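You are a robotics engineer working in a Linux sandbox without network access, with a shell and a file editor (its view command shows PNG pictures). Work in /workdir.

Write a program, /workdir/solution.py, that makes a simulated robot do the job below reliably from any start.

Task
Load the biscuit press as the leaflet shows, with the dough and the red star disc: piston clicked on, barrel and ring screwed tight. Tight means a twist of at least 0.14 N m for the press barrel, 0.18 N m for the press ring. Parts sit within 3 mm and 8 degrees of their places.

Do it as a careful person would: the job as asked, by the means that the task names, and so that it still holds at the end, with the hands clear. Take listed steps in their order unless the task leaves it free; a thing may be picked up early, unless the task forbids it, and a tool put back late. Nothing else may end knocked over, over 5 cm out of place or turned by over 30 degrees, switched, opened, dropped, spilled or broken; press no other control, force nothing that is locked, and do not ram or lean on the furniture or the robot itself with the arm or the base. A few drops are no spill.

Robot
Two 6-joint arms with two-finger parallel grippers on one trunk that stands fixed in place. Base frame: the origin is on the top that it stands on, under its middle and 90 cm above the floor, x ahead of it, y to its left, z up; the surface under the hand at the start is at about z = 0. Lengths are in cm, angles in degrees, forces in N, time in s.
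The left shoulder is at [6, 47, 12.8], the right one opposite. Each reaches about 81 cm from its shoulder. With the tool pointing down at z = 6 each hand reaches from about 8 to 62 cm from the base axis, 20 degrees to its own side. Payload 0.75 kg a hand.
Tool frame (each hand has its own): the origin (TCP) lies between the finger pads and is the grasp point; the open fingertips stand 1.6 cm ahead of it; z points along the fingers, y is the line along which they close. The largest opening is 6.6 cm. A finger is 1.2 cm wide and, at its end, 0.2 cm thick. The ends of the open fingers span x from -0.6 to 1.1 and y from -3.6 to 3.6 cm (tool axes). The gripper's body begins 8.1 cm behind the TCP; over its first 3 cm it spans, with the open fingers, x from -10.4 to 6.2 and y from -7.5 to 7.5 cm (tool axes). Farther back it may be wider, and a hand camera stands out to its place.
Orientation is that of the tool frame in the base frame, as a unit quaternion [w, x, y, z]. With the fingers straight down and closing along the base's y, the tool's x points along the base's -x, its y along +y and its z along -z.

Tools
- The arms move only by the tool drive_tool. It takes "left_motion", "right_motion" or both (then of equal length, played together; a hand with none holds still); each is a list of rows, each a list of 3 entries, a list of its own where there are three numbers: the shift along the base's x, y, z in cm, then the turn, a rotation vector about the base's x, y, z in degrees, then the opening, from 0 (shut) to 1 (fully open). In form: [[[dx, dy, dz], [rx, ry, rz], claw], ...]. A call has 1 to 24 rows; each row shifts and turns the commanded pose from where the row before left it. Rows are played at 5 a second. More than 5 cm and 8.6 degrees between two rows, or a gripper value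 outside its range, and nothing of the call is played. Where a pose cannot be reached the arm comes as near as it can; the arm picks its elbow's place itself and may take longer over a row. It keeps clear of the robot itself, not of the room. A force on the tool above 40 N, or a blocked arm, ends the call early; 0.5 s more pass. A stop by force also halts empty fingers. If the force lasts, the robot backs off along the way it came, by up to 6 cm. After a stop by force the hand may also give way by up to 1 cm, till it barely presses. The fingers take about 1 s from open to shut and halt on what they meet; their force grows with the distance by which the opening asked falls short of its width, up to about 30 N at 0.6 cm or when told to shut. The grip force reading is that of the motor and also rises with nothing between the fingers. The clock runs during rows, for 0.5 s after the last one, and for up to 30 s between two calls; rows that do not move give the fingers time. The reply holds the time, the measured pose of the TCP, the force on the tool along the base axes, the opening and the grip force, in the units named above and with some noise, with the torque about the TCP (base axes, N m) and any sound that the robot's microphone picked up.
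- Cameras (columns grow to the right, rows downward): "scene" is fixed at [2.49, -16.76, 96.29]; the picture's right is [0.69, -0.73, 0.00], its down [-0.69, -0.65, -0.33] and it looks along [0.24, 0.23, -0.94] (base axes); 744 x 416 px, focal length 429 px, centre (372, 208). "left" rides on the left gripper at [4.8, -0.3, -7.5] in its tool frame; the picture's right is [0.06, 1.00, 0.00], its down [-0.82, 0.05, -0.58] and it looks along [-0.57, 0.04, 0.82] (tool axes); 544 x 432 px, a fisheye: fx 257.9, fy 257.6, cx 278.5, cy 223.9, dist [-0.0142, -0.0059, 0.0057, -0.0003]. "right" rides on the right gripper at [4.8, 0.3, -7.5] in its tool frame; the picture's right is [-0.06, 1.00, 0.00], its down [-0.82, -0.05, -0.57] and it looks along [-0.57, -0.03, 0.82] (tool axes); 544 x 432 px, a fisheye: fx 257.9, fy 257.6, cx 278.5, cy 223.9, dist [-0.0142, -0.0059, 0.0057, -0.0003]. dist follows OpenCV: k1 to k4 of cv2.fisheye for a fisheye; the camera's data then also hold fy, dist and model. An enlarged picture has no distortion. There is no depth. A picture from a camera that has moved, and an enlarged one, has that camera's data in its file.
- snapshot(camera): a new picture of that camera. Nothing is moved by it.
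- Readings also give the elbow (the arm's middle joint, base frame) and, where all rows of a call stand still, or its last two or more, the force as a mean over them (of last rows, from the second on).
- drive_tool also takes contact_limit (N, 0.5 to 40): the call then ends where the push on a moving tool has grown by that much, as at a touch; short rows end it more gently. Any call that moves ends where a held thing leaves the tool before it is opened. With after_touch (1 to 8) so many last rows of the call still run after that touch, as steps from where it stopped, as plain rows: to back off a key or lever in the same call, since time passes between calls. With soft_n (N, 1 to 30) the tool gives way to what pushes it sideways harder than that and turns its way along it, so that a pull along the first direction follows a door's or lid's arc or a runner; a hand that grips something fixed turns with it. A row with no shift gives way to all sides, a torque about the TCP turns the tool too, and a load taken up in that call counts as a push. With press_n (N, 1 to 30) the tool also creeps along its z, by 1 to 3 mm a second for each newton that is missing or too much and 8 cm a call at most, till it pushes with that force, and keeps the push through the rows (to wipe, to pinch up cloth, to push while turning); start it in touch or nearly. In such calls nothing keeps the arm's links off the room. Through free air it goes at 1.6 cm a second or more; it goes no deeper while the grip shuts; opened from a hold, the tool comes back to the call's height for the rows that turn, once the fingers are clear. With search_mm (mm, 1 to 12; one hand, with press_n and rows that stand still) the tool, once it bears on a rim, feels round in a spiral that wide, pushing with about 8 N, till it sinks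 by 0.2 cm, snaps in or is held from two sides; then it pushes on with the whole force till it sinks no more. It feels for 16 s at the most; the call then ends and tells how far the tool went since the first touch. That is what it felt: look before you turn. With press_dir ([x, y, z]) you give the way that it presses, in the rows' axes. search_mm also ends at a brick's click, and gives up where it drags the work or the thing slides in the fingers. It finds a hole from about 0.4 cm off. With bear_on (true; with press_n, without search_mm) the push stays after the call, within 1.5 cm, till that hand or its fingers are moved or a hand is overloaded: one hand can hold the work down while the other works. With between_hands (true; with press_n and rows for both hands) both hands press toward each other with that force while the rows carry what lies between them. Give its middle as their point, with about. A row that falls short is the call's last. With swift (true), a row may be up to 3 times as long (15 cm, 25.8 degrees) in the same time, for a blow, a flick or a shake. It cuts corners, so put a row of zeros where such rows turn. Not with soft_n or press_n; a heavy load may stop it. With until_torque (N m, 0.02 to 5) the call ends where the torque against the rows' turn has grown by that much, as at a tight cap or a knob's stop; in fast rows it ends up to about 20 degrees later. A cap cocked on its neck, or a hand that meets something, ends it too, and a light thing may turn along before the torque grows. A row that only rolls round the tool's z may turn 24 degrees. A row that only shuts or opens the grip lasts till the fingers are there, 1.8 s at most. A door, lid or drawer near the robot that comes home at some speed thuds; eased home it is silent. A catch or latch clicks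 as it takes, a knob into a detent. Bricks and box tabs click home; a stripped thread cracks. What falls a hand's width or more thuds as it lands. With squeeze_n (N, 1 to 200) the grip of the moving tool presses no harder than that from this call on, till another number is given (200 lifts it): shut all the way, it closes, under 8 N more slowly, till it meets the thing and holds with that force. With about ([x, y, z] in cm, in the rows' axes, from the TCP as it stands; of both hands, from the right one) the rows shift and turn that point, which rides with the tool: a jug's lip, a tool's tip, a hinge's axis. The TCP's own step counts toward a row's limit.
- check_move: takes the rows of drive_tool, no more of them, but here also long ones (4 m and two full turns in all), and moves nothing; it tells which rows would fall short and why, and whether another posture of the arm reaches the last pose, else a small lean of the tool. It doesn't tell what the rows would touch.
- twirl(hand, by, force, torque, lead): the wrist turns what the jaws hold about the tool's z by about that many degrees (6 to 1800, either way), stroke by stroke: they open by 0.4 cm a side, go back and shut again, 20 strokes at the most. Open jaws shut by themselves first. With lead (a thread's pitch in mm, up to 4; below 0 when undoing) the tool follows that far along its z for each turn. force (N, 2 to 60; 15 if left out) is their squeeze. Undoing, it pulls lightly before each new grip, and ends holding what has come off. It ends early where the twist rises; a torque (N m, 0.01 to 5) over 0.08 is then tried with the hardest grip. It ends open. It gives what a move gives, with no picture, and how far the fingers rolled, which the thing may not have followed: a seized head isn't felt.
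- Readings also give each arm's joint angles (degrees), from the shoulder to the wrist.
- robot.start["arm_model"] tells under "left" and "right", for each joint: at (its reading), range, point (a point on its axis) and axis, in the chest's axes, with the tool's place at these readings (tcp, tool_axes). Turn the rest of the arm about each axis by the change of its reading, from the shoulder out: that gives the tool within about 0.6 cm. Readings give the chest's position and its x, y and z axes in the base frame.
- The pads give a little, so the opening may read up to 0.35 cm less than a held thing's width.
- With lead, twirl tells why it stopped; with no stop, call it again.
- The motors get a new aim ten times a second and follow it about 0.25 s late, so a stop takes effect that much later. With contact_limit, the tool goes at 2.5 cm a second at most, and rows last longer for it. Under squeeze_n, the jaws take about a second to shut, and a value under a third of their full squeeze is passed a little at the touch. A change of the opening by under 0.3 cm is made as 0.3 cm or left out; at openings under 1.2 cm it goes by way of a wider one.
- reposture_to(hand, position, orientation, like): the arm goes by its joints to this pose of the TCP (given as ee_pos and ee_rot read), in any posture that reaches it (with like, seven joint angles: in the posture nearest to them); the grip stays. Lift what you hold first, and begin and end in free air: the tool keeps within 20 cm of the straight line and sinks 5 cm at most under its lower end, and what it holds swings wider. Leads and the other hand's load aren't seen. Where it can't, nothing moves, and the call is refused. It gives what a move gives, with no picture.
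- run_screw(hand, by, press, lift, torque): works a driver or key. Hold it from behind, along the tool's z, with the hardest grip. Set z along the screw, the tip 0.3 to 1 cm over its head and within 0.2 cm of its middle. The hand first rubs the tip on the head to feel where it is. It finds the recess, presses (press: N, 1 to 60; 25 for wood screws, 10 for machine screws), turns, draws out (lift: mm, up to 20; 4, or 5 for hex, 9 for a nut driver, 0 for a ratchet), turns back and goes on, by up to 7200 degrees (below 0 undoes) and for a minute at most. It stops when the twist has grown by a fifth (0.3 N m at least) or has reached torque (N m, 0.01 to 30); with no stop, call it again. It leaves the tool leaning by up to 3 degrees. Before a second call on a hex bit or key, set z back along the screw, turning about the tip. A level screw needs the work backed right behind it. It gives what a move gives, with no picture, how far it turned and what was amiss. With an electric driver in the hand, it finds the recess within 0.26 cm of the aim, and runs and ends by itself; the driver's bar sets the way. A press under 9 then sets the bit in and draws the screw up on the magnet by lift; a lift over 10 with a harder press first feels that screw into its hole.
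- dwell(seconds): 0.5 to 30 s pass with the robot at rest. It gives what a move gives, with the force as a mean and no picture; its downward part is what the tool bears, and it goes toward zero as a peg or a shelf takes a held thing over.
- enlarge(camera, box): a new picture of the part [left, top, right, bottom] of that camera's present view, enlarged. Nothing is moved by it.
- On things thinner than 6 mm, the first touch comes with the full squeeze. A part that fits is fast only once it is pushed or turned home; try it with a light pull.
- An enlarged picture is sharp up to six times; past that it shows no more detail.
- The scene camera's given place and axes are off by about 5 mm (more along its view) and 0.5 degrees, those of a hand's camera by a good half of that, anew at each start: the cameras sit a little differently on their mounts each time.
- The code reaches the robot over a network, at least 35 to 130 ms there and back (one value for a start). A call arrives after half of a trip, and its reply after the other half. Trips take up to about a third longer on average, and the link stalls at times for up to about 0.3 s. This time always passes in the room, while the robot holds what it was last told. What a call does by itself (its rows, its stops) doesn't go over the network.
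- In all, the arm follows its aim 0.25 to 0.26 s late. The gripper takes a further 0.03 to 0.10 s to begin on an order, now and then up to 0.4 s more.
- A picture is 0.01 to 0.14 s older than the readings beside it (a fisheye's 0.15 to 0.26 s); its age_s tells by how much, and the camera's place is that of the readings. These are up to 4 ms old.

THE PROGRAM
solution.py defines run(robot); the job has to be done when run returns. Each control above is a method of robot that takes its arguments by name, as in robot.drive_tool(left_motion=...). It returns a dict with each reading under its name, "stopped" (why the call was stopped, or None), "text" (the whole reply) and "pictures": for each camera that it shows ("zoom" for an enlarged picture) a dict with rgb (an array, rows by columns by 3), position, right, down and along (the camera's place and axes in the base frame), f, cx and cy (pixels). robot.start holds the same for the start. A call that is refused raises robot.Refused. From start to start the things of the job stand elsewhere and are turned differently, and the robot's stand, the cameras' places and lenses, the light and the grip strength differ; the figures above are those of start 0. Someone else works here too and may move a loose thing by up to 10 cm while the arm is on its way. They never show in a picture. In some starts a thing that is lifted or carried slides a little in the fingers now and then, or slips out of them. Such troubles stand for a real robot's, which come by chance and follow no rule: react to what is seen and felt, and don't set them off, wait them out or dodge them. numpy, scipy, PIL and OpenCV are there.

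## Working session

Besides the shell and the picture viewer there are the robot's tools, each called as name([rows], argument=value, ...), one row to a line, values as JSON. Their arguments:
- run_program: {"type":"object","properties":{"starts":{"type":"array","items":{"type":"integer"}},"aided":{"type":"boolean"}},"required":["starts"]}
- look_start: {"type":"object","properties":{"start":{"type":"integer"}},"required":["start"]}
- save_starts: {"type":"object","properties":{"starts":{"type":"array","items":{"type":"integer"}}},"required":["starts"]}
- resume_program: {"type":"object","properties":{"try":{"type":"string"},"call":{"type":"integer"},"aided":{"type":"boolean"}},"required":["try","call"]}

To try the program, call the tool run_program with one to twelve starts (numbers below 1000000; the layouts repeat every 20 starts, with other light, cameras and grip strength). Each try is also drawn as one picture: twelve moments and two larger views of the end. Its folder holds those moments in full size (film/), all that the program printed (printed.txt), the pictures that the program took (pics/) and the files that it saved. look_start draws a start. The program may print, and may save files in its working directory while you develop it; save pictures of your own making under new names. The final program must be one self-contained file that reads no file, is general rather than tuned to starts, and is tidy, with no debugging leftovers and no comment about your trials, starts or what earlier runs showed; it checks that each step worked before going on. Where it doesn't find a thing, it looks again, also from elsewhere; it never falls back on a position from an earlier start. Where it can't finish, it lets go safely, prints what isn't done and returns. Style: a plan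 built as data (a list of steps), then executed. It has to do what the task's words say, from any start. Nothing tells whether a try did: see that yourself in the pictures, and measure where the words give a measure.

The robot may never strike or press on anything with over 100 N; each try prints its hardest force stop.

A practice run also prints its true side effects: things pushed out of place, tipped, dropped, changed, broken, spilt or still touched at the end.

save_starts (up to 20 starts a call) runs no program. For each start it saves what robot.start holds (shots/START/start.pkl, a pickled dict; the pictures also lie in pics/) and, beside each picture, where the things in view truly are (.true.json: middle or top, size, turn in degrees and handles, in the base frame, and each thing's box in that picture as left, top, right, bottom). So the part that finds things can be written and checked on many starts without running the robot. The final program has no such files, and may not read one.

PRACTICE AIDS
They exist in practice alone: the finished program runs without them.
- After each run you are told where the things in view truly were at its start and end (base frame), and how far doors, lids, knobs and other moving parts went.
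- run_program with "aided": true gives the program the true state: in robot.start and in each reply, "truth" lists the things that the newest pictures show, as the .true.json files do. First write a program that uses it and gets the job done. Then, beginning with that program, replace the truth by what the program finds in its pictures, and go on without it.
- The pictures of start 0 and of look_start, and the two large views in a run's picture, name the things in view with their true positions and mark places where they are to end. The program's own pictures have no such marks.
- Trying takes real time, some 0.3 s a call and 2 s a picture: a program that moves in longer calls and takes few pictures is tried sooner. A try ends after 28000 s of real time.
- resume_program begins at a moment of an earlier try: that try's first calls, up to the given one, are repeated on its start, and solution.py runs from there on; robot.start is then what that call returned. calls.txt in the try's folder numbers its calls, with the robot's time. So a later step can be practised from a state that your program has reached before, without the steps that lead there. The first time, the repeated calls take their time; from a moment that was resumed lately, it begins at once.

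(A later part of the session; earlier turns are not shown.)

```bash
cd /workdir && cat src/a_geometry.py src/b_vision.py src/b_zdetect.py
```

```text
from collections import namedtuple
from contextlib import suppress
from itertools import product

import cv2
import numpy as np
from scipy.ndimage import gaussian_filter1d, maximum_filter
from scipy.spatial.transform import Rotation

# Lengths are in cm, angles in degrees, forces in N and twists in N m.

UP = np.array([0.0, 0.0, 1.0])
TOOL_DOWN = np.diag([-1.0, 1.0, -1.0])


class Trouble(Exception):
    """A step did not come out as it should."""


# ---------------------------------------------------------------- geometry

def unit(v):
    return v / np.maximum(np.linalg.norm(v, axis=-1, keepdims=True), 1e-12)


def length(v):
    return float(np.linalg.norm(v))


def turn(vector):
    return cv2.Rodrigues(np.radians(vector))[0]


def turn_vector(matrix):
    return Rotation.from_matrix(matrix).as_rotvec(degrees=True)


def swing(a, b):
    """The shortest turn that takes direction a to direction b, as a vector."""
    normal = np.cross(a, b)
    return unit(normal) * np.degrees(np.arctan2(length(normal), a @ b))


def wrap(angle):
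    return (angle + 180.0) % 360.0 - 180.0


def heading(v):
    return float(np.degrees(np.arctan2(v[1], v[0])))


def circle(radius, z, count):
    a = np.arange(count) * 2 * np.pi / count
    return np.c_[radius * np.cos(a), radius * np.sin(a), np.full(count, z)]


class Pose:
    """A position p and a rotation matrix R."""

    def __init__(self, p, R=None):
        self.p = np.array(p, float)
        self.R = np.eye(3) if R is None else R

    @property
    def axis(self):
        return self.R[:, 2]

    def __mul__(self, other):
        return Pose(self.p + self.R @ other.p, self.R @ other.R)

    def inverse(self):
        return Pose(-self.R.T @ self.p, self.R.T)

    def outward(self, points):
        return self.p + points @ self.R.T

    def inward(self, points):
        return (points - self.p) @ self.R

    def at(self, height):
        return self.p + height * self.axis

    def shifted(self, shift):
        return Pose(self.p + shift, self.R)

    def raised(self, height):
        return Pose(self.p + height * UP, self.R)

    def turned(self, vector, pivot):
        R = turn(vector)
        return Pose(pivot + R @ (self.p - pivot), R @ self.R)

    def twist_to(self, other):
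        return np.r_[other.p - self.p, turn_vector(other.R @ self.R.T)]


def tilt_of(pose):
    return length(swing(pose.axis, UP))


def lies(pose):
    return tilt_of(pose) > 45


def free_turn(pose):
    """About how far a part may be turned from a pose that it is thought to have."""
    return 8.0 if lies(pose) else 3.0


def hand_rotation(yaw, lean=0.0):
    """Fingers down, turned by yaw; lean tips the hand's body towards its camera's side."""
    return turn(yaw * UP) @ TOOL_DOWN @ turn([0.0, -lean, 0.0])


# ------------------------------------------------------------------ shapes

class Round:
    """A turned part, with z along its axis from its foot.

    solids: (inner radius, outer radius, z from, z to); rings: sharp edges (radius, z);
    walls: cylinders (radius, z from, z to) whose silhouettes show.
    """

    def __init__(self, solids, rings, walls):
        self.solids, self.rings, self.walls = solids, rings, walls
        self.height = max(s[3] for s in solids)
        self.radius = max(s[1] for s in solids)
        self.middle = float(np.mean([z for _, z in rings]))
        self.corners = np.vstack([circle(r, z, 12) for r, z in rings])

    def under(self, other, z, centred):
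        """This part with another one set on it at height z. That one's edges count only if it is centred."""
        return Round(self.solids + [(a, b, lo + z, hi + z) for a, b, lo, hi in other.solids],
                     self.rings + [(r, h + z) for r, h in other.rings if centred],
                     self.walls + [(r, lo + z, hi + z) for r, lo, hi in other.walls if centred])

    def top(self, depth):
        """The same part, with only the edges down to that depth."""
        z = self.height - depth
        return Round(self.solids, [(r, h) for r, h in self.rings if h > z],
                     [(r, max(lo, z), hi) for r, lo, hi in self.walls if hi > z])

    def distance(self, points):
        """How near the points (in the part's frame) come to it."""
        r, z = np.hypot(points[:, 0], points[:, 1]), points[:, 2]
        return min(np.maximum(r - outer, np.maximum(lo - z, z - hi)).min() for _, outer, lo, hi in self.solids)

    def outline(self, eye, spacing):
        """Points on the edges that may show from eye, and the edges' directions there."""
        distance, bearing = np.hypot(eye[0], eye[1]), np.arctan2(eye[1], eye[0])
        points, tangents = [], []
        for r, z in self.rings:
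            n = int(np.clip(2 * np.pi * r / spacing, 10, 140))
            a = bearing + (np.arange(n) + 0.5) * 2 * np.pi / n
            points.append(np.c_[r * np.cos(a), r * np.sin(a), np.full(n, z)])
            tangents.append(np.c_[-np.sin(a), np.cos(a), np.zeros(n)])
        for r, lo, hi in self.walls:
            if distance > 1.05 * r:
                n = int(np.clip((hi - lo) * distance / length(eye - lo * UP) / spacing, 1, 60))
                z = lo + (np.arange(n) + 0.5) * (hi - lo) / n
                for a in bearing + np.array([1, -1]) * np.arccos(r / distance):
                    points.append(np.c_[np.full(n, r * np.cos(a)), np.full(n, r * np.sin(a)), z])
                    tangents.append(np.tile(UP, (n, 1)))
        points, tangents = np.vstack(points), np.vstack(tangents)
        shown = ~self.hides(points, eye)
        return points[shown], tangents[shown]

    def hides(self, points, eye, margin=-0.012):
        """Which points the part hides from eye (all in the part's frame)."""
        d = eye - points
        dz = np.where(np.abs(d[:, 2]) < 1e-6, 1e-6, d[:, 2])
        a = (d[:, :2] ** 2).sum(1) + 1e-12
        b = (points[:, :2] * d[:, :2]).sum(1)
        c = (points[:, :2] ** 2).sum(1)
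        hidden = np.zeros(len(points), bool)
        for inner, outer, z0, z1 in self.solids:
            t0, t1 = (z0 - margin - points[:, 2]) / dz, (z1 + margin - points[:, 2]) / dz
            lo, hi = np.maximum(np.minimum(t0, t1), 0), np.minimum(np.maximum(t0, t1), 1)
            nearest, first, last = (a * t * t + 2 * b * t + c for t in (np.clip(-b / a, lo, hi), lo, hi))
            through = np.maximum(first, last) > ((inner - margin) ** 2 if inner else -1)
            hidden |= (lo < hi) & (nearest < (outer + margin) ** 2) & through
        return hidden


class Squashed:
    """A soft part as it is in a grip: narrower along its y, and a little longer."""

    def __init__(self, shape, share):
        self.shape, self.scale = shape, np.array([1.0, share, 1.015])
        self.middle, self.corners = shape.middle, shape.corners

    def outline(self, eye, spacing):
        points, tangents = self.shape.outline(eye / self.scale, spacing)
        return points * self.scale, unit(tangents * self.scale)

    def hides(self, points, eye, margin):
        return self.shape.hides(points / self.scale, eye / self.scale, margin)


class Fingers:
    """The two wedge-shaped fingers at an opening, in the tool frame."""

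    TIP, NEAR, FAR, THICK = 1.59, 0.83, -0.17, 0.16
    NEAR_SLOPE, FAR_SLOPE, OUTER_SLOPE, INNER_SLOPE = 0.19, 0.36, 0.46, 0.10
    middle = TIP

    def __init__(self, opening):
        self.half = opening / 2 - 0.01
        self.corners = np.array([[x, side * (self.half + y), z] for side in (1, -1)
                                 for x, y, z in ((self.NEAR, 0, self.TIP), (1.4, 1.2, -1.4), (-1.2, 0.3, -1.4))])

    def outline(self, eye, spacing):
        points, tangents = [], []
        for side in (1, -1):
            edges = [((self.NEAR, self.half + self.THICK), (self.NEAR_SLOPE, self.OUTER_SLOPE, -1), 3.0),
                     ((self.FAR, self.half), (-self.FAR_SLOPE, self.INNER_SLOPE, -1), 3.0),
                     ((self.FAR, self.half), (1, 0, 0), self.NEAR - self.FAR - 0.1)]
            for corner, way, span in edges:
                mirror = np.array([1, side, 1])
                s = np.arange(0.1, span, spacing)[:, None]
                points.append((np.r_[corner, self.TIP] + s * np.array(way)) * mirror)
                tangents.append(np.tile(unit(np.array(way) * mirror), (len(s), 1)))
        return np.vstack(points), np.vstack(tangents)

    def hides(self, points, eye, margin=0.05):
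        hidden = np.zeros(len(points), bool)
        for side in (1, -1):
            normals = np.array([[0, 0, 1], [0, 0, -1], [1, 0, self.NEAR_SLOPE], [-1, 0, self.FAR_SLOPE],
                                [0, side, self.OUTER_SLOPE], [0, -side, -self.INNER_SLOPE]])
            limits = np.array([0, self.TIP + 6.5, self.NEAR, -self.FAR, self.half + self.THICK, -self.half])
            room = limits + margin - (points - self.TIP * UP) @ normals.T
            rate = (eye - points) @ normals.T
            t = room / np.where(np.abs(rate) < 1e-9, 1e-9, rate)
            hidden |= np.where(rate < 0, t, 0).max(1).clip(0) < np.where(rate >= 0, t, 1).min(1).clip(None, 1)
        return hidden


def hand_points():
    """Points that fill the open hand, in the tool frame."""
    boxes = [(-2.5, 2.5, 7.5, -9.3, -6.5), (2.5, 6.3, 1.5, -9.3, -6.3), (-11, -3, 2.5, -13, -8.1), (-4, 4, 4, -22, -9)]
    boxes += [(-0.6 - 0.36 * d, 1.1 + 0.2 * d, 3.5 + 0.46 * d, 1.6 - d, 1.6 - d) for d in range(8)]
    spans = [[np.linspace(a, b, int((b - a) / 1.6 + 1.99)) for a, b in ((x0, x1), (-y, y), (z0, z1))]
             for x0, x1, y, z0, z1 in boxes]
    return np.vstack([np.stack(np.meshgrid(*span), -1).reshape(-1, 3) for span in spans])


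HAND = hand_points()
MAST = Round([(0, 5.0, 0, 4), (0, 2.5, 0, 90)], [(2.5, 90)], [])
SHAPES = {
    "head": Round([(0, 4.3, 0, 1.4), (0, 0.9, 1.4, 3.7), (0, 2.7, 3.7, 5.9), (0, 2.6, 5.8, 6.0),
                   (0, 2.14, 5.9, 7.05), (0, 1.99, 7.0, 7.2), (0, 0.8, 7.1, 7.38), (0, 0.4, 7.3, 8.6),
                   (0, 0.3, 8.5, 8.7)],
                  [(2.7, 3.7), (2.7, 5.9), (2.6, 6.01), (2.14, 7.05), (1.985, 7.21), (0.8, 7.39),
                   (0.4, 8.6), (0.3, 8.7)],
                  [(2.695, 3.7, 5.9), (2.14, 6.1, 7.05), (0.4, 7.4, 8.6)]),
    "piston": Round([(0, 2.1, 0, 1.66), (0, 1.3, 1.6, 1.8)], [(2.1, 0.01), (2.1, 1.66)], [(2.1, 0, 1.66)]),
    "barrel": Round([(2.2, 2.5, 0, 11.9), (2.26, 2.5, 11.8, 12)],
                    [(2.5, 0), (2.5, 2.0), (2.5, 3.4), (2.5, 12), (2.2, 11.9), (2.26, 12)], [(2.5, 0, 12)]),
    "dough": Round([(0, 2.0, 0.3, 7.5), (0, 1.7, 0, 7.8)],
                   [(2.0, 0.3), (2.0, 7.5), (1.7, 7.8)], [(2.0, 0.3, 7.5)]),
    "disc": Round([(0, 2.48, 0.6, 1.0), (0, 2.1, 0, 0.7)], [(2.48, 1.0), (2.48, 0.6)], [(2.48, 0.6, 1.0)]),
    "ring": Round([(2.55, 2.9, 0, 1.8), (1.8, 2.9, 1.4, 1.8)],
                  [(2.9, 0.02), (2.9, 1.8), (1.805, 1.8), (1.805, 1.4)], [(2.9, 0, 1.8)]),
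}


# ------------------------------------------------------------------ vision

class Camera:
    """A lens (pinhole or fisheye) at a pose."""

    def __init__(self, picture, pose=None):
        u, _, v = np.linalg.svd(np.column_stack([picture["right"], picture["down"], picture["along"]]))
        self.pose = pose or Pose(picture["position"], u @ v)
        self.f = np.array([picture["f"], picture.get("fy", picture["f"])])
        self.centre = np.array([picture["cx"], picture["cy"]]) - 0.5
        self.dist = picture["dist"] if picture.get("model") == "fisheye" else None
        self.rgb = picture["rgb"]
        self.size = np.array(self.rgb.shape[1::-1])
        self.tones = np.sqrt(self.rgb * np.float32(255))

    def pixels(self, points):
        q = self.pose.inward(points)
        if self.dist is None:
            return q[..., :2] / np.maximum(q[..., 2:], 1e-3) * self.f + self.centre
        r = np.maximum(np.hypot(q[..., 0], q[..., 1]), 1e-9)
        angle = np.arctan2(r, q[..., 2])
        bent = angle * np.polyval(np.r_[self.dist[::-1], 1.0], angle ** 2)
        return q[..., :2] * (bent / r)[..., None] * self.f + self.centre

    def inside(self, pixels, border=3):
        ok = ((pixels > border) & (pixels < self.size - 1 - border)).all(-1)
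        if self.dist is not None:
            ok &= np.linalg.norm(pixels - self.centre, axis=-1) < 1.03 * self.f[0]
        return ok

    def sample(self, image, pixels):
        x, y = (np.float32(pixels[..., k]) for k in (0, 1))
        return cv2.remap(image, x, y, cv2.INTER_LINEAR, borderMode=cv2.BORDER_REPLICATE)


# match: how well the edges that should show do show; seen: their share of all the edges that face the camera.
Fit = namedtuple("Fit", "pose match seen covariance")
GOOD_MATCH, CLEAR_MATCH = 0.45, 0.65


def shown_edges(camera, shape, pose, blockers, gap):
    """Edge points of a shape that show in the picture, their pixels and the edge normals there."""
    eye = camera.pose.p
    spacing = gap * length(pose.at(shape.middle) - eye) / camera.f[0]
    points, tangents = shape.outline(pose.inward(eye), spacing)
    points, tangents = pose.outward(points), tangents @ pose.R.T
    shown = camera.inside(camera.pixels(points))
    for other, place in blockers:
        shown &= ~other.hides(place.inward(points), place.inward(eye), 0.04)
    pixels = camera.pixels(points[shown])
    along = unit(camera.pixels(points[shown] + 1e-3 * tangents[shown]) - pixels)
    return points[shown], pixels, along[:, ::-1] * [1, -1], float(shown.mean())


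def edge_peaks(camera, pixels, normals, reach):
    """The colour steps across each edge point: their offsets in pixels and their weights."""
    s = np.arange(-reach - 3, reach + 3.01, 0.5)
    along = normals[:, ::-1] * [-1, 1]
    profile = sum(camera.sample(camera.tones, (pixels + k * along)[:, None] + s[:, None] * normals[:, None])
                  for k in (-1.5, 0, 1.5)) / 3
    slope = 2 * np.linalg.norm(gaussian_filter1d(profile, 1.6, axis=1, order=1), axis=2)
    before, here, after = slope[:, :-2], slope[:, 1:-1], slope[:, 2:]
    strength = np.where((here > before) & (here >= after) & (np.abs(s[1:-1]) < reach), here, 0)
    offset = s[1:-1] + 0.25 * (before - after) / np.minimum(before - 2 * here + after, -1e-6)
    best = np.argsort(-strength, axis=1)[:, :6]
    strength = np.take_along_axis(strength, best, 1)
    return np.where(strength > 0, np.take_along_axis(offset, best, 1), 0), strength ** 2 / (strength ** 2 + 25)


def fit_edges(camera, shape, guess, spread, blockers=(), widths=(8, 5, 3, 1.5, 1, 1)):
    """Moves a shape from its guessed pose till its edges lie on the picture's.

    spread: how far it may be off in its three shifts and three turns.
    """
    stiffness = np.diag(np.asarray(spread, float) ** -2)
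    pose, total = guess, np.zeros(6)
    for width in widths:
        points, pixels, normals, seen = shown_edges(camera, shape, pose, blockers, max(5, width))
        if len(points) < 12:
            return Fit(guess, 0.0, 0.0, np.linalg.inv(stiffness))
        pivot = pose.at(shape.middle)
        moves = list(np.eye(3)) + [np.radians(np.cross(e, points - pivot)) for e in np.eye(3)]
        rates = np.stack([((camera.pixels(points + 1e-3 * m) - pixels) * normals).sum(1) * 1e3 for m in moves], 1)
        offsets, weights = edge_peaks(camera, pixels, normals, int(2.5 * width + 2))
        step = np.zeros(6)
        for _ in range(8):
            errors = offsets - (rates @ step)[:, None]
            votes = weights * np.exp(-0.5 * (errors / width) ** 2)
            support = votes.sum(1)
            trust = support / (support + 0.3) / (2 * width) ** 2
            information = rates.T @ (rates * trust[:, None]) + stiffness
            pull = rates.T @ (trust * (votes * errors).sum(1) / (support + 1e-9))
            step += np.linalg.solve(information, pull - stiffness @ (total + step))
        total += step
        pose = pose.turned(step[3:], pivot).shifted(step[:3])
    return Fit(pose, float(votes.max(1).mean()) * min(1.0, 4 * seen), seen, np.linalg.inv(information))


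def edge_tensor(tones):
    gy, gx = np.gradient(cv2.GaussianBlur(tones, (0, 0), 0.8), axis=(0, 1))
    return np.stack([(gx * gx).sum(2), (gx * gy).sum(2), (gy * gy).sum(2)], -1)


def edge_agreement(tensor, normals):
    """Near 1 where the picture has a clear edge across these normals, near 0 elsewhere."""
    nx, ny = normals[..., 0], normals[..., 1]
    across = tensor[..., 0] * nx * nx + 2 * tensor[..., 1] * nx * ny + tensor[..., 2] * ny * ny
    return (across / (tensor[..., 0] + tensor[..., 2] + 16)) ** 2


def likely_shifts(camera, shape, guess, blockers, reach, count):
    """Shifts across the view, within reach, at which the shape's edges meet many of the picture's."""
    scale = length(guess.at(shape.middle) - camera.pose.p) / camera.f[0]
    coarse = max(1.0, 0.1 / scale)
    _, pixels, normals, _ = shown_edges(camera, shape, guess, blockers, 2 * coarse)
    if len(pixels) < 12:
        return [np.zeros(3)]
    tensor = edge_tensor(cv2.resize(camera.tones, None, fx=1 / coarse, fy=1 / coarse, interpolation=cv2.INTER_AREA))
    n = int(reach / scale / coarse) + 1
    tensor = np.pad(tensor, ((n + 1, n + 1), (n + 1, n + 1), (0, 0)))
    score = sum(edge_agreement(tensor[v:v + 2 * n + 1, u:u + 2 * n + 1], normal)
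                for (u, v), normal in zip(np.round((pixels + 0.5) / coarse + 0.5).astype(int), normals))
    score = cv2.GaussianBlur(score, (0, 0), 0.8)
    rows, columns = np.nonzero(score == maximum_filter(score, 5))
    order = np.argsort(-score[rows, columns])[:count]
    anchor = guess.at(shape.middle)
    rates = np.stack([(camera.pixels(anchor + 1e-3 * e) - camera.pixels(anchor)) * 1e3 for e in np.eye(3)], 1)
    return [np.linalg.pinv(rates) @ (np.array([columns[k] - n, rows[k] - n]) * coarse) for k in order]


def find_shape(camera, shape, guesses, reach, spread, blockers=(), enough=CLEAR_MATCH):
    """The best fit of a shape within reach of guessed poses. The first is favoured, and may be good enough alone."""
    best = []
    for guess in guesses:
        starts = [np.zeros(3)] + likely_shifts(camera, shape, guess, blockers, reach, 2)
        fits = [fit_edges(camera, shape, guess.shifted(s), spread, blockers, widths)
                for s in starts for widths in ((12, 8, 5, 3, 1.5, 1, 1), (4, 3, 2, 1, 1))]
        best.append(max(fits, key=lambda fit: fit.match * min(1.0, 0.7 + fit.seen)))
        if best[0].match > enough:
            break
    return max(best, key=lambda fit: fit.match * min(1.0, 0.7 + fit.seen) + 0.05 * (fit is best[0]))


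# Colours by their lowest and highest brightness, green and blue; all against the table's grey and the last two
# against red.
COLOURS = {
    "red": ([0.6, 0.0, 0.0], [9.0, 0.62, 0.62]),
    "tan": ([0.6, 0.75, 0.48], [9.0, 1.02, 0.89]),
    "pale": ([0.85, 0.88, 0.88], [9.0, 1.2, 1.35]),
    "dark": ([0.0, 0.0, 0.0], [0.82, 9.0, 9.0]),
}
# Where each part shows its colours: (colour, radius, z).
PAINTS = {
    "head": [("dark", 3.6, 1.4), ("pale", 1.4, 7.2)],
    "piston": [("pale", 0.3, 1.8), ("pale", 1.4, 1.8)],
    "barrel": [("dark", 1.2, 12.0), ("pale", 2.38, 12.0)],
    "dough": [("tan", 1.0, 7.8), ("tan", 2.0, 6.0)],
    "disc": [("red", 2.0, 1.0)],
    "ring": [("dark", 2.35, 1.8)],
}
# The same for the tall parts, where they have fallen over.
SIDE_PAINTS = {"barrel": [("red", 2.5, 2.7)], "dough": [("tan", 2.0, 1.2), ("tan", 2.0, 6.6)]}


TABLE = np.array([[x, y, 0.0] for x in range(6, 54, 4) for y in range(-44, 45, 4)])


class Survey:
    """A wide picture of the table, made ready for seeking parts in it."""

    STEPS = np.array([[x, y, 0.0] for x in np.arange(-2, 2, 0.2) for y in np.arange(-2, 2, 0.2)])
    STRIDES = np.array([[x, y, 0.0] for x in np.arange(-1.7, 2, 0.67) for y in np.arange(-1.7, 2, 0.67)])

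    def __init__(self, camera, blockers):
        self.camera, self.blockers = camera, blockers
        rgb = np.float32(camera.rgb)
        pixels = camera.pixels(TABLE)
        self.in_view = TABLE[camera.inside(pixels)]
        table = camera.sample(rgb, pixels[camera.inside(pixels)][None])[0]
        level = table.max(1)
        rgb /= np.median(table[(np.ptp(table, axis=1) < 0.3 * level) & (level > 0.4 * np.percentile(level, 80))], 0)
        features = np.dstack([rgb.max(2), rgb[..., 1:] / (rgb[..., :1] + 1e-3)])
        self.colours = {name: np.float32(((features >= low) & (features <= high)).all(2))
                        for name, (low, high) in COLOURS.items()}
        self.tensor = edge_tensor(camera.tones)

    def painted(self, shape, paints, pose, shifts):
        """How well the part's colours show, at each of these shifts from a pose."""
        score = np.ones(len(shifts))
        for colour, radius, z in paints:
            points = circle(radius, z, 16)
            points = pose.outward(points[~shape.hides(points, pose.inward(self.camera.pose.p))])
            if len(points):
                pixels = self.camera.pixels(points + shifts[:, None])
                score *= np.minimum(1.0, 0.1 + 1.3 * self.camera.sample(self.colours[colour], pixels).mean(1))
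        return score

    def candidates(self, shape, paints, poses):
        """The two likeliest sightings of a part near any of these poses: (the pose seen, the height assumed)."""
        peaks = []
        for pose in poses:
            if self.painted(shape, paints, pose, self.STRIDES).max() < 0.15:
                continue
            upper = shape if lies(pose) else shape.top(5.1)
            points, _, normals, seen = shown_edges(self.camera, upper, pose, self.blockers, 4)
            if seen > 0.5:
                pixels = self.camera.pixels(points + self.STEPS[:, None])
                score = edge_agreement(self.camera.sample(self.tensor, pixels), normals).mean(1)
                score *= self.painted(shape, paints, pose, self.STEPS)
                peaks.append((score.max(), pose.shifted(self.STEPS[score.argmax()])))
        found = []
        for _, guess in sorted(peaks, key=lambda peak: -peak[0])[:8]:
            spread = [0.5, 0.5, 0.3] + [free_turn(guess)] * 3
            fit = fit_edges(self.camera, shape, guess, spread, self.blockers, (3, 2, 1, 1))
            found.append((fit.match * self.painted(shape, paints, fit.pose, np.zeros((1, 3)))[0], fit.pose, guess.p[2]))
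        return [candidate[1:] for candidate in sorted(found, key=lambda c: -c[0])[:2] if candidate[0] > 0.4]
```

```bash
cd /workdir && cat src/c_arm.py; cat exp/dbg.py exp/f1.py exp/r1.py exp/drop.py
```

```text
# ----------------------------------------------------------- the estimates

class Estimates:
    """A Kalman filter for what is off in each arm and its camera, and for where the parts stand."""

    def __init__(self):
        self.values, self.covariance, self.slots = np.zeros(0), np.zeros((0, 0)), {}

    def __getitem__(self, name):
        return self.values[self.slots[name]]

    def reset(self, name, values, spread):
        if name not in self.slots:
            self.slots[name] = len(self.values) + np.arange(len(values))
            self.values = np.r_[self.values, values]
            self.covariance = np.pad(self.covariance, (0, len(values)))
        slot = self.slots[name]
        self.values[slot] = values
        self.covariance[slot, :] = self.covariance[:, slot] = 0
        self.loosen(name, spread)

    def loosen(self, name, spread):
        slot = self.slots[name]
        self.covariance[slot, slot] += np.square(spread)

    def update(self, misfit, noise, gate=np.inf):
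        """Makes misfit() small. Beyond the gate nothing changes; tells if the measurement was taken."""
        before = self.values.copy()
        for attempt in range(3):
            now = misfit()
            rates = np.zeros((len(now), len(before)))
            for k in range(len(before)):
                self.values[k] += 1e-4
                rates[:, k] = (misfit() - now) * 1e4
                self.values[k] -= 1e-4
            expected = rates @ self.covariance @ rates.T + noise
            if attempt == 0 and now @ np.linalg.solve(expected, now) > gate ** 2:
                return False
            gain = np.linalg.solve(expected, rates @ self.covariance).T
            self.values = before - gain @ (now - rates @ (self.values - before))
        self.covariance = self.covariance - gain @ expected @ gain.T
        return True


# ------------------------------------------------------------------ an arm

class Arm:
    """One arm with its gripper and camera. Poses are true ones, as far as the estimates tell."""

    JOINTS = [0, 1, 3, 4, 5, 6]
    WIDEST = 6.6
    REACH = 59.0  # from the shoulder to the wrist
    TOUCH = 8.0   # a bearing that the joints' friction alone does not give

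    def __init__(self, cell, side):
        self.cell, self.side, self.estimates = cell, side, cell.estimates
        model = cell.robot.start["arm_model"][side]
        chest = np.array(cell.robot.start["chest position"])
        self.zero = np.array(model["at"])[self.JOINTS]
        self.ranges = np.array(model["range"])[self.JOINTS]
        self.points = np.array(model["point"])[self.JOINTS] + chest
        self.axes = unit(np.array(model["axis"])[self.JOINTS])
        self.home = self.read_pose()
        self.shoulder, self.wrist = self.points[1], self.home.inward(self.points[4])
        self.sense = np.sign(self.axes[5] @ self.home.axis)
        self.lens = cell.robot.start["pictures"][side]
        self.mount = self.home.inverse() * Camera(self.lens).pose
        self.estimates.reset(side + " joints", np.zeros(6), [1.0, 0.7, 0.7, 2.0, 2.0, 2.5])
        self.estimates.reset(side + " base", np.zeros(3), [0.4, 0.4, 0.4])
        self.estimates.reset(side + " mount", np.zeros(6), [0.3, 0.3, 0.4, 0.25, 0.25, 0.25])
        self.looked_from = self.joints()
        self.sag = np.zeros(2)
        self.claw = 1.0
        self.held, self.grasp = None, None

    # readings

    def reading(self, name):
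        return self.cell.readings[f"{self.side}_{name}"]

    def read_pose(self):
        w, x, y, z = self.reading("ee_rot")
        return Pose(self.reading("ee_pos"), Rotation.from_quat([x, y, z, w]).as_matrix())

    def joints(self):
        return np.array(self.reading("joint angles"))[self.JOINTS]

    def opening(self):
        return self.reading("grip_width")

    def bent_up(self):
        return self.joints()[4] < 0

    def roll(self):
        """The last joint's angle; it grows clockwise as seen from behind the hand."""
        return self.sense * self.joints()[5]

    def bearing(self):
        """How hard the tool bears down. The shoulder's torque tells that with the least friction in it."""
        points, axes, tool = self.chain(self.joints())
        torque = np.cross(axes[1], points[4] - points[1]) @ self.reading("ft_force")
        return float(torque / (np.cross(axes[1], tool.p - points[1]) @ UP))

    def twist(self):
        """How hard the tool twists clockwise, with the last joint's friction in it."""
        return float(-self.read_pose().axis @ self.reading("torque"))

    def steady_twist(self):
        twists = [self.twist()]
        for _ in range(2):
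            self.cell.order("dwell", seconds=0.5)
            twists.append(self.twist())
        return float(np.mean(twists))

    # kinematics

    def chain(self, joints):
        """The joints' points and axes, and the tool's pose, at these readings."""
        link, points, axes = Pose(np.zeros(3)), [], []
        for point, axis, angle in zip(self.points, self.axes, joints - self.zero):
            points.append(link.outward(point))
            axes.append(link.R @ axis)
            link = link.turned(axes[-1] * angle, points[-1])
        return np.array(points), np.array(axes), link * self.home

    def stretch(self, pose):
        return length(pose.outward(self.wrist) - self.shoulder)

    def lifted(self, pose, height):
        """The pose brought up to that height, or as near to it as the arm reaches."""
        offset = pose.outward(self.wrist) - self.shoulder
        headroom = np.sqrt(max(0.0, self.REACH ** 2 - offset[:2] @ offset[:2])) - offset[2]
        return pose.raised(max(0.0, min(height - pose.p[2], headroom)))

    def facing(self, point):
        """The yaw at which the hand's camera faces the shoulder from this point."""
        return heading(point - self.shoulder)

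    def posture(self, goal):
        """The joint angles for a pose, or None where it is out of easy reach."""
        if self.stretch(goal) > self.REACH:
            return None
        joints = self.zero.copy()
        for _ in range(20):
            points, axes, tool = self.chain(joints)
            error = np.r_[goal.p - tool.p, swing(tool.axis, goal.axis)]
            if length(error) < 0.2:
                joints[5] = wrap(joints[5] + self.sense * turn_vector(tool.R.T @ goal.R)[2])
                room = np.minimum(joints - self.ranges[:, 0], self.ranges[:, 1] - joints)
                return joints if room.min() > 3 and abs(joints[3]) < 85 and joints[4] > 20 else None
            rates = np.c_[np.radians(np.cross(axes, tool.p - points)), axes - np.outer(axes @ tool.axis, tool.axis)]
            step = np.linalg.lstsq(rates[:5].T, error, rcond=None)[0]
            joints[:5] += step * min(1.0, 20 / np.abs(step).max())
        return None

    def reaches(self, *goals):
        return all(self.posture(goal) is not None for goal in goals)

    def corrected(self, read, chain):
        for point, axis, error in list(zip(chain[0], chain[1], self.estimates[self.side + " joints"]))[::-1]:
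            read = read.turned(axis * error, point)
        return read.shifted(self.estimates[self.side + " base"])

    def pose(self):
        return self.corrected(self.read_pose(), self.chain(self.joints()))

    def true_mount(self):
        error = self.estimates[self.side + " mount"]
        return Pose(self.mount.p + error[:3], turn(error[3:]) @ self.mount.R)

    # looking

    def photograph(self, points=None, margin=0.0):
        """A picture, enlarged round the points if given, and a function for the tool's pose in it."""
        if points is None:
            picture = self.cell.robot.snapshot(camera=self.side)["pictures"][self.side]
        else:
            lens = Camera(self.lens, self.pose() * self.true_mount())
            pixels = np.clip(lens.pixels(points), 0, lens.size)
            half = np.ptp(pixels, axis=0).max() / 2 + margin * lens.f[0] / length(points.mean(0) - lens.pose.p)
            half = np.clip(half, 46, 150)
            middle = np.clip((pixels.min(0) + pixels.max(0)) / 2, half, lens.size - half)
            box = [float(v) for v in np.r_[middle - half, middle + half]]
            picture = self.cell.robot.enlarge(camera=self.side, box=box)["pictures"]["zoom"]
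        camera = Camera(picture)
        read, chain = camera.pose * self.mount.inverse(), self.chain(self.joints())
        travel = np.abs(self.joints() - self.looked_from)
        self.estimates.loosen(self.side + " joints", 0.01 + 0.003 * np.minimum(travel, 40))
        self.looked_from = self.joints()
        camera.pose = self.corrected(read, chain) * self.true_mount()
        return camera, lambda: self.corrected(read, chain)

    def calibrate_mount(self, least_match):
        """Finds how the camera sits on the hand from where the open fingers show; tells if that worked."""
        fingers = Fingers(self.opening())
        camera, tool = self.photograph(self.pose().outward(fingers.corners), 0.2)
        guesses = [tool().shifted(depth * camera.pose.axis) for depth in (0, 0.5, -0.5, 1, -1)]
        fit = find_shape(camera, fingers, guesses, 0.8, [0.4, 0.4, 0.5, 0.25, 0.25, 0.25], enough=0.92)
        seen = camera.pose.inverse() * fit.pose
        tips = np.array([[0.3, y, Fingers.TIP] for y in (-3.3, 3.3)])
        return fit.match > least_match and self.estimates.update(
            lambda: ((self.true_mount() * seen).outward(tips) - tips).ravel(), 0.025 ** 2 * np.eye(6), gate=6)

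    # moving

    def play(self, twists, **options):
        """Shifts and turns the tool, a row for each twist. Tells whether a torque limit stopped it."""
        askew = turn(swing(self.pose().axis, self.read_pose().axis))
        rows = [[twist[:3].tolist(), (askew @ twist[3:]).tolist(), self.claw] for twist in twists]
        for first in range(0, len(rows), 24):
            stopped = self.cell.order("drive_tool", **{self.side + "_motion": rows[first:first + 24]}, **options)
            if stopped and "until_torque" in options and "torque" in stopped:
                return True
            if stopped:
                raise Trouble(stopped)
        return False

    def path(self, start, goal, speed=2.5):
        """Eased poses from start to goal, the way round that keeps the last joint in its range."""
        tip = swing(start.axis, goal.axis)
        spin = turn_vector((turn(tip) @ start.R).T @ goal.R)[2]
        final = self.roll() + spin + wrap(self.facing(goal.p) - self.facing(start.p))
        spin += wrap(final) - final
        shift = goal.p - start.p
        count = int(np.ceil(max(length(shift) / speed, (length(tip) + abs(spin)) / 5.2, 1e-6)))
        share = np.linspace(0, 1, count + 1)
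        share = share * share * (3 - 2 * share)
        return [Pose(start.p + s * shift, turn(s * tip) @ start.R @ turn(s * spin * UP)) for s in share]

    def within(self, goal, distance):
        twist = self.pose().twist_to(goal)
        return length(twist[:3]) < distance and length(twist[3:]) < 4 * distance

    def move(self, *goals, speed=2.5):
        """Goes through poses in straight lines. Each has to be reached before the next is begun."""
        for goal in goals:
            for allowed in (0.4, 1.5, 1.5):
                if not self.within(goal, allowed):
                    poses = self.path(self.pose(), goal, speed)
                    self.play([a.twist_to(b) for a, b in zip(poses, poses[1:])] + [np.zeros(6)])
            if not self.within(goal, 2.0):
                raise Trouble(f"the {self.side} arm does not get where it should")

    def bend_wrist(self, goal, bend):
        """Goes by the joints to a pose in free air, with the wrist bent down (above 0) or up."""
        x, y, z, w = Rotation.from_matrix(goal.R).as_quat()
        like = list(self.reading("joint angles"))
        like[4:] = 0.0, bend, 0.0
        self.cell.order("reposture_to", hand=self.side, position=goal.p.tolist(), orientation=[w, x, y, z], like=like)
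        if not self.within(goal, 3.0):
            raise Trouble(f"the {self.side} arm does not get where it should")

    def step(self, goal, pace=2.0, **options):
        twist = self.pose().twist_to(goal)
        count = int(np.ceil(max(length(twist[:3]) / 0.4, length(twist[3:]) / pace, 1)))
        return self.play([twist / count] * count, **options)

    def descend(self, goal, point=UP, within=0.1, stride=3.0):
        """Comes straight down to a pose in steps, each of which mends what is off to the side.

        The joints' friction then acts one way only. point: the place on the tool that has to be true.
        Ends at a touch. Tells how much higher than the goal the tool is.
        """
        tries = 5
        for _ in range(60):
            pose = self.pose()
            off = pose.outward(point) - goal.outward(point)
            true = length(off[:2]) < within and length(swing(pose.axis, goal.axis)) < 12 * within
            tries -= off[2] < 0.1
            if (off[2] < 0.1 and true) or tries < 0 or self.bearing() > self.TOUCH:
                break
            down = np.clip(off[2], 0, np.clip(off[2] / 2, 0.3, stride))
            self.step(goal.raised(max(off[2], -0.3) - down))
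        return off[2]

    def rise(self, height):
        """Goes straight up in steps, each of which mends what is off to the side."""
        goal = self.pose().raised(height)
        for _ in range(30):
            rest = goal.p[2] - self.pose().p[2]
            if rest < 0.15:
                break
            self.step(goal.raised(-max(rest - 0.5, 0)))

    def bear(self, spot, force, angle=0.0, **options):
        """One step with the hand upright over a spot: nearer to bearing with a force, and round by an angle.

        The hand hangs a little under its command. It is turned about the commanded axis, so that it does not wobble;
        what wobble is left tells how that axis lies.
        """
        pose = self.pose()
        lift = np.clip((self.bearing() - force) / 16, -0.4, 0.4) - PITCH * angle / 360
        twist = np.r_[0.3 * (spot - pose.p)[:2], lift, 0.6 * swing(pose.axis, -UP) + angle * unit(np.r_[self.sag, -1])]
        count = int(np.ceil(max(length(twist[3:]) / 8.2, 1)))
        stopped = self.play([twist / count] * count, **options)
        if angle > 30 and not stopped:
            wobble = self.pose().axis[:2] - 0.4 * pose.axis[:2]
            self.sag += 0.5 * np.linalg.solve(turn(-angle * UP)[:2, :2] - np.eye(2), wobble)
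        return stopped

    def ease_off(self):
        """Takes the push off what the tool bears on."""
        pose = self.pose()
        for count in range(12):
            if self.bearing() < (2 if count else 5.5):
                break
            self.step(pose.raised(self.pose().p[2] - pose.p[2] + min(0.4, 0.1 + self.bearing() / 20)))

    def set_opening(self, opening, squeeze=200):
        self.claw = float(np.clip(opening / self.WIDEST, 0, 1))
        self.play([np.zeros(6)] * 3, squeeze_n=squeeze)




# ======================= development add-on (not in the final build)
import pickle, time, traceback
np.set_printoptions(precision=2,suppress=True,linewidth=200)
class D: n=0; calls=0; tag=''; cell=None; log=None; stops=None
def note(*a): print(*a); print(*a,file=D.log)
def detail(*a): print(*a,file=D.log)
def overlay(camera,shape,fit,blockers=()):
    im=camera.tones.astype('u1').copy()
    _,px,n,_=shown_edges(camera,shape,fit.pose,blockers,7)
    if len(px):
        o,w=edge_peaks(camera,px,n,4); k=(w*np.exp(-.5*o**2)).max(1)
        for q,kk in zip(px,k): cv2.circle(im,tuple(np.round(q).astype(int)),1,(0,255,0) if kk>.3 else (255,0,255),-1)
    return im
_find_shape=find_shape
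def find_shape(camera,shape,guesses,reach,spread,blockers=(),**k):
    fit=_find_shape(camera,shape,guesses,reach,spread,blockers,**k); D.n+=1; guess=guesses[0]
    who=traceback.extract_stack()[-2].name
    if who=='measure': who=traceback.extract_stack()[-3].name.strip('<>')
    cv2.imwrite(f'o{D.n:03d}_{who}.jpg',overlay(camera,shape,fit,blockers)[...,::-1])
    detail(f'   [{D.n}] {who} mid',fit.pose.at(shape.middle),'moved',fit.pose.at(shape.middle)-guess.at(shape.middle),'tilt',np.degrees(fit.pose.axis[:2]),'match %.2f seen %.2f'%(fit.match,fit.seen))
    return fit
class Counter:
    def __init__(s,robot): s.r=robot; s.start=robot.start; s.Refused=robot.Refused
    def __getattr__(s,k):
        def f(**a):
            D.calls+=1; r=getattr(s.r,k)(**a)
            if k=='drive_tool':
                c=D.cell; c.readings=r
                for arm in c.arms:
                    m=a.get(arm.side+'_motion')
                    if m:
                        st=[f.name for f in traceback.extract_stack() if f.name not in('f','order','play','step','wrapped')]
                        p=arm.pose()
                        detail(f"      {D.calls} {st[-2]}.{st[-1]} {arm.side[0]} n{len(m)} t{r['time']:.0f}",p.p,'lean',np.degrees(-p.axis[:2]),'roll %.0f N %.1f T %.2f w %.2f g %.0f'%(arm.roll(),arm.bearing(),arm.twist(),arm.opening(),arm.reading('grip_force')),*(['foot',(p*arm.grasp).p] if arm.held else []))
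                extra=[l for l in r['text'].split('\n') if not l.startswith(('left_','right_','chest','time','truth','stops so far')) and 'joints allow' not in l]
                if extra: (detail if 'torque grew' in extra[0] or 'left the tool' in extra[0] else note)('   TEXT',D.calls,extra)
            if k=='reposture_to': detail('      reposture',D.calls,r[a['hand']+'_joint angles'],r[a['hand']+'_ee_pos'],r['stopped'])
            return r
        return f
TN={'piston':'press piston','ring':'press ring','barrel':'press barrel','head':'biscuit press head','disc':'star disc','dough':'dough roll'}
def truths(c):
    T={}
    for cam in('scene','left','right'):
        for t in c.robot.snapshot(camera=cam).get('truth',[]): T[t['name']]=t
        if all(n in T for n in TN.values()): break
    return {n:T[t] for n,t in TN.items() if t in T}
def show_truth(c,tag=''):
    if 'truth' in c.robot.start:
        for n,t in truths(c).items(): detail('   TRUTH',tag,n,t['centre'],'yaw',t['yaw'],'tilt',t['tilt'],t['foot_top_z'])
_find_all=Cell.find_all
def find_all(self,but=None):
    miss=self.missing()
    if not miss: return
    try: _find_all(self,but)
    finally:
        if 'truth' in self.robot.start:
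            T=truths(self); line=''
            for n in miss:
                if n in T: line+=f" {n}:"+(' err %.1f'%length((self.place(n).at(SHAPES[n].height/2)-T[n]['centre'])[:2]) if n in self.known else ' NOT FOUND')+(f" at {T[n]['centre']} tilt {T[n]['tilt']}" if len(miss)<6 else '')
            (note if len(miss)<6 or self.missing() else detail)('   find'+line)
        elif len(miss)<6: note('   find',*[(n,self.place(n).p.round(1).tolist(),round(tilt_of(self.place(n)))) if n in self.known else (n,None) for n in miss])
Cell.find_all=find_all
_cand=Survey.candidates
def candidates(self,shape,paints,poses):
    t=time.process_time(); r=_cand(self,shape,paints,poses); detail('   candidates',paints[0],len(poses),'%.1fs'%(time.process_time()-t),[(p.p.round(1).tolist(),p.axis.round(2).tolist()) for p,z in r]); return r
Survey.candidates=candidates
def wrap_method(cls,name,show=lambda r:r,out=lambda *a:note(*a)):
    f=getattr(cls,name)
    def wrapped(self,*a,**k):
        r=f(self,*a,**k); out('  ',name,*[x for x in a if isinstance(x,str)],'->',show(r)); return r
    setattr(cls,name,wrapped)
wrap_method(Cell,'stance',lambda r:'cost %.1f yaw %.0f'%r,detail)
wrap_method(Cell,'set_down',lambda r:'ok')
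wrap_method(Cell,'withdraw')
wrap_method(Cell,'best_grip',lambda t:'%s yaw %.0f lean %.0f cost %.1f'%(t.arm.side,t.yaw,t.lean,t.cost),detail)
wrap_method(Cell,'sight_on_press',lambda r:'%.2f match %.2f tilt %.1f'%(r[1],r[0].match,tilt_of(r[0].pose)),detail)
wrap_method(Arm,'descend',lambda z:'%.2f'%z,detail)
def checkpoint(c,tag):
    def plain(v):
        if isinstance(v,Pose): return ('POSE',v.p,v.R)
        if isinstance(v,dict): return {k:plain(x) for k,x in v.items()}
        return v
    pickle.dump((D.calls,D.n,c.robot.start,plain({k:v for k,v in c.__dict__.items() if k not in('robot','arms','estimates','tried')}),c.estimates.__dict__,[plain({k:a.__dict__[k] for k in('looked_from','claw','held','grasp')}) for a in c.arms]),open(f'ck_{tag}.pkl','wb'))
def restore(robot,path):
    def rich(v):
        if isinstance(v,tuple) and v and v[0]=='POSE': return Pose(v[1],v[2])
        if isinstance(v,dict): return {k:rich(x) for k,x in v.items()}
        return v
    D.calls,D.n,start,state,E,arms=pickle.load(open(path,'rb'))
    r=Counter(robot); r.start=start; c=Cell(r); c.__dict__.update(rich(state)); c.estimates.__dict__.update(E)
    for a,d in zip(c.arms,arms): a.__dict__.update(rich(d))
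    return c
_tighten=Cell.tighten
def tighten(self,name,**k):
    pos=D.log.tell()
    try: _tighten(self,name,**k)
    finally:
        import re
        L=open('detail.txt').read()[pos:].split('\n'); R=[re.search(r'N (\S+) T (\S+)',l) for l in L if 'tighten.bear' in l]
        if R: note('   tighten',name,'free %.2f n %d'%(self.free_twist[name],len(R)),'N',R[-1][1],'T',*[l.split()[-1] for l in L if 'steady_twist' in l][-4:])
Cell.tighten=tighten
wrap_method(Arm,'steady_twist',lambda z:'%.3f'%z,detail)
PLAN[:]=[(getattr(Cell,p[0].__name__),)+tuple(p[1:]) for p in PLAN]
def _flip(c,name):
    c.find_all()
    for n in ('piston','ring','disc'):
        try:
            c.turn_over(n); T=truths(c).get(n); note('FLIPPED',n,T and (T['centre'],T['tilt']))
        except Trouble as e: note('T',n,e); c.recover(); continue
        arm=min(c.arms,key=lambda a:length(c.lost[n]-a.shoulder)); p=np.array(T['centre'])*[1,1,0]
        for back,lean,aside in((27,0,3),(27,0,-3),(14,10,0),(5,25,0)):
            c.travel(arm,Pose(p+1.5*UP,hand_rotation(arm.facing(p),lean))*Pose([-1.8*(back>20),aside,-back]))
            if aside==3: arm.photograph()
            cam,tool=arm.photograph(np.array(T['centre'])+circle(3,0,12),1.3)
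            pickle.dump((n,cam.rgb,cam.pose.p,cam.pose.R,cam.f,cam.centre,T),open(f'flip_{n}_{back}_{aside}.pkl','wb'))
PLAN[:]=[PLAN[0],(_flip,'all')]
_fa=Cell.find_all
RESUME=None
def run(robot):
    D.log=open('detail.txt','w',buffering=1)
    first=0
    if RESUME: c=restore(robot,RESUME[0]); first=RESUME[1]
    else: c=Cell(Counter(robot))
    D.cell=c
    if RESUME and len(RESUME)>2: RESUME[2](c)
    for k,(step,name) in enumerate(PLAN):
        if k<first: continue
        for attempt in range(ATTEMPTS):
            try:
                if attempt: c.recover()
                checkpoint(c,f'{k}_{attempt}'); detail(f'STEP {k}_{attempt} {step.__name__} {name} call {D.calls} t {c.readings["time"]}')
                step(c,name); break
            except Trouble as e:
                note('TROUBLE',step.__name__,name,str(e)[:90],'call',D.calls); detail(''.join(traceback.format_tb(e.__traceback__)[1:]).replace('\n    ',' | ')); show_truth(c)
                if 'not to be seen' in str(e) and attempt>1: return
        else: note('GAVE UP'); return
        show_truth(c)
    note('DONE',c.readings['time'],D.calls)
# ======================= dev only: lets go of parts in mid-carry, to practise the recovery
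import random
DROPS={'piston':1,'barrel':1,'dough':1,'disc':2,'ring':2}
D.left=None; D.rng=None
def note(*a): print(*a,file=D.log); (a[0] in('DONE','GAVE UP')) and print(*a)
_ins=Cell.insert
def insert(self,arm,lean):
    if D.rng is None: D.rng=random.Random(int(self.robot.start['pictures']['scene']['rgb'].sum()))
    if DROPS.get(arm.held,0)>0:
        DROPS[arm.held]-=1; D.left=D.rng.uniform(2,14 if arm.held=='piston' else 26); D.arm=arm
    try: _ins(self,arm,lean)
    finally: D.left=None
Cell.insert=insert
_play=Arm.play
def play(self,twists,**o):
    if D.left is not None and self is D.arm:
        for k,t in enumerate(twists):
            D.left-=length(t[:3])
            if D.left<0:
                D.left=None
                if k>20: _play(self,twists[:k-20]); twists=twists[k-20:]; k=20
                rows=[[t[:3].tolist(),t[3:].tolist(),self.claw if i<k else 1.0] for i,t in enumerate(twists[:k+2])]
                self.cell.order('drive_tool',**{self.side+'_motion':rows}); self.cell.order('dwell',seconds=2.0)
                T=truths(self.cell).get(self.held)
                detail('DROP',self.held,'from',(self.pose()*self.grasp).p.round(1).tolist(),'to',T and (T['centre'],T['tilt']),'press',self.cell.on_press(0)[:2].round(1).tolist())
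                raise Trouble('dropped on purpose')
    return _play(self,twists,**o)
Arm.play=play
```

run_program(starts=[1042,1045], aided=true)

```text
start 1042: the program ran to its end; ended at 236 s after 194 calls; force stops 0; side effects: none; picture: runs/038_start1042/film.png
truly, at the start (base frame, cm): biscuit press head middle [18.0, -5.0, 4.4], turned 51.0 degrees; dough roll middle [24.3, -25.7, 4.3], turned -4.0 degrees; star disc middle [16.0, -23.2, 1.9], turned -90.0 degrees; press piston middle [20.2, 11.9, 1.3], turned 11.0 degrees; press barrel middle [27.3, 17.2, 6.4], turned -70.0 degrees; press ring middle [16.4, 18.1, 1.3], turned -70.0 degrees; biscuit press leaflet middle [50.3, 5.8, 13.3], turned -80.0 degrees; bar disc middle [26.0, -32.8, 1.9], turned -90.0 degrees; press parts tray middle [22.6, 15.5, 0.6], turned -70.0 degrees; press disc tray middle [21.0, -28.0, 0.7], turned -90.0 degrees; flower disc middle [16.0, -32.8, 1.9], turned -90.0 degrees; chopping board middle [55.0, -42.0, 0.7], turned 90.0 degrees
truly, at the end (base frame, cm): biscuit press head middle [18.0, -5.0, 4.4], turned 51.0 degrees; dough roll middle [24.3, -25.7, 4.3], turned -4.0 degrees; star disc middle [16.0, -23.2, 1.9], turned -90.0 degrees; press piston middle [22.1, 11.3, 2.5], turned -98.0 degrees; press barrel middle [27.7, 17.4, 6.4], turned -72.0 degrees; press ring middle [16.4, 18.9, 1.3], turned -18.0 degrees; flower disc middle [16.0, -32.8, 1.9], turned -90.0 degrees; press disc tray middle [21.0, -28.0, 0.7], turned -90.0 degrees; bar disc middle [26.0, -32.8, 1.9], turned -90.0 degrees; press parts tray middle [23.0, 15.7, 0.6], turned -71.0 degrees; biscuit press leaflet middle [50.3, 5.8, 13.3], turned -80.0 degrees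; chopping board middle [55.0, -42.0, 0.7], turned 90.0 degrees
FLIPPED piston ([21.6, 11.1, 2.5], 90)
FLIPPED ring ([16.4, 18.9, 1.3], 180)
   TEXT 191 ["right hand out of reach, approached as far as the arm can: row 8 (row 8: the arm would meet the robot's body; short by 1.2 cm and 0.0 degrees)"]
   TEXT 192 ["right hand out of reach, approached as far as the arm can: row 1 (row 1: the arm would meet the robot's body; short by 1.0 cm and 1.0 degrees)"]
   TEXT 193 ["right hand out of reach, approached as far as the arm can: row 1 (row 1: the arm would meet the robot's body; short by 1.1 cm and 1.0 degrees)"]
T disc the right arm does not get where it should
DONE 235.6 194

start 1045: the program ran to its end; ended at 242 s after 192 calls; force stops 0; side effects: bp dough is still touched; picture: runs/038_start1045/film.png
truly, at the start (base frame, cm): biscuit press head middle [18.0, 0.9, 4.4], turned 111.0 degrees; dough roll middle [27.9, -14.6, 4.3], turned -112.0 degrees; star disc middle [21.0, -13.2, 1.9], turned -90.0 degrees; press piston middle [20.4, 18.3, 1.3], turned -34.0 degrees; press barrel middle [31.8, 26.2, 6.4], turned -86.0 degrees; press ring middle [21.5, 30.0, 1.3], turned -86.0 degrees; press parts tray middle [26.8, 25.9, 0.6], turned -86.0 degrees; press disc tray middle [26.0, -18.0, 0.7], turned -90.0 degrees; bar disc middle [31.0, -22.8, 1.9], turned -90.0 degrees; flower disc middle [21.0, -22.8, 1.9], turned -90.0 degrees; biscuit press leaflet middle [57.3, 11.7, 13.3], turned -91.0 degrees
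truly, at the end (base frame, cm): biscuit press head middle [18.0, 0.9, 4.4], turned 111.0 degrees; dough roll middle [27.5, -14.5, 4.3], turned -111.0 degrees; star disc middle [23.3, -13.2, 1.6], turned 124.0 degrees; press piston middle [21.2, 18.6, 1.3], turned 2.0 degrees; press barrel middle [32.0, 26.3, 6.4], turned -87.0 degrees; press ring middle [21.7, 30.2, 1.3], turned -87.0 degrees; press disc tray middle [25.6, -18.0, 0.7], turned -89.0 degrees; flower disc middle [20.6, -22.9, 1.9], turned -89.0 degrees; bar disc middle [30.6, -22.7, 1.9], turned -89.0 degrees; press parts tray middle [27.0, 26.0, 0.6], turned -86.0 degrees; chopping board middle [60.0, -32.0, 0.7], turned 90.0 degrees; biscuit press leaflet middle [57.3, 11.7, 13.3], turned -91.0 degrees
FLIPPED piston ([21.2, 18.6, 1.3], 180)
   TEXT 108 ["left hand out of reach, approached as far as the arm can: row 7 (row 7: the arm would meet the robot's body; short by 1.8 cm and 0.0 degrees)"]
   TEXT 109 ["left hand out of reach, approached as far as the arm can: row 1 (row 1: the arm would meet the robot's body; short by 0.8 cm and 0.0 degrees)"]
   TEXT 110 ["left hand out of reach, approached as far as the arm can: row 1 (row 1: the arm would meet the robot's body; short by 0.8 cm and 0.0 degrees)"]
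T ring the left arm does not get where it should
FLIPPED disc ([23.3, -13.2, 1.6], 164)
DONE 242.0 192
```

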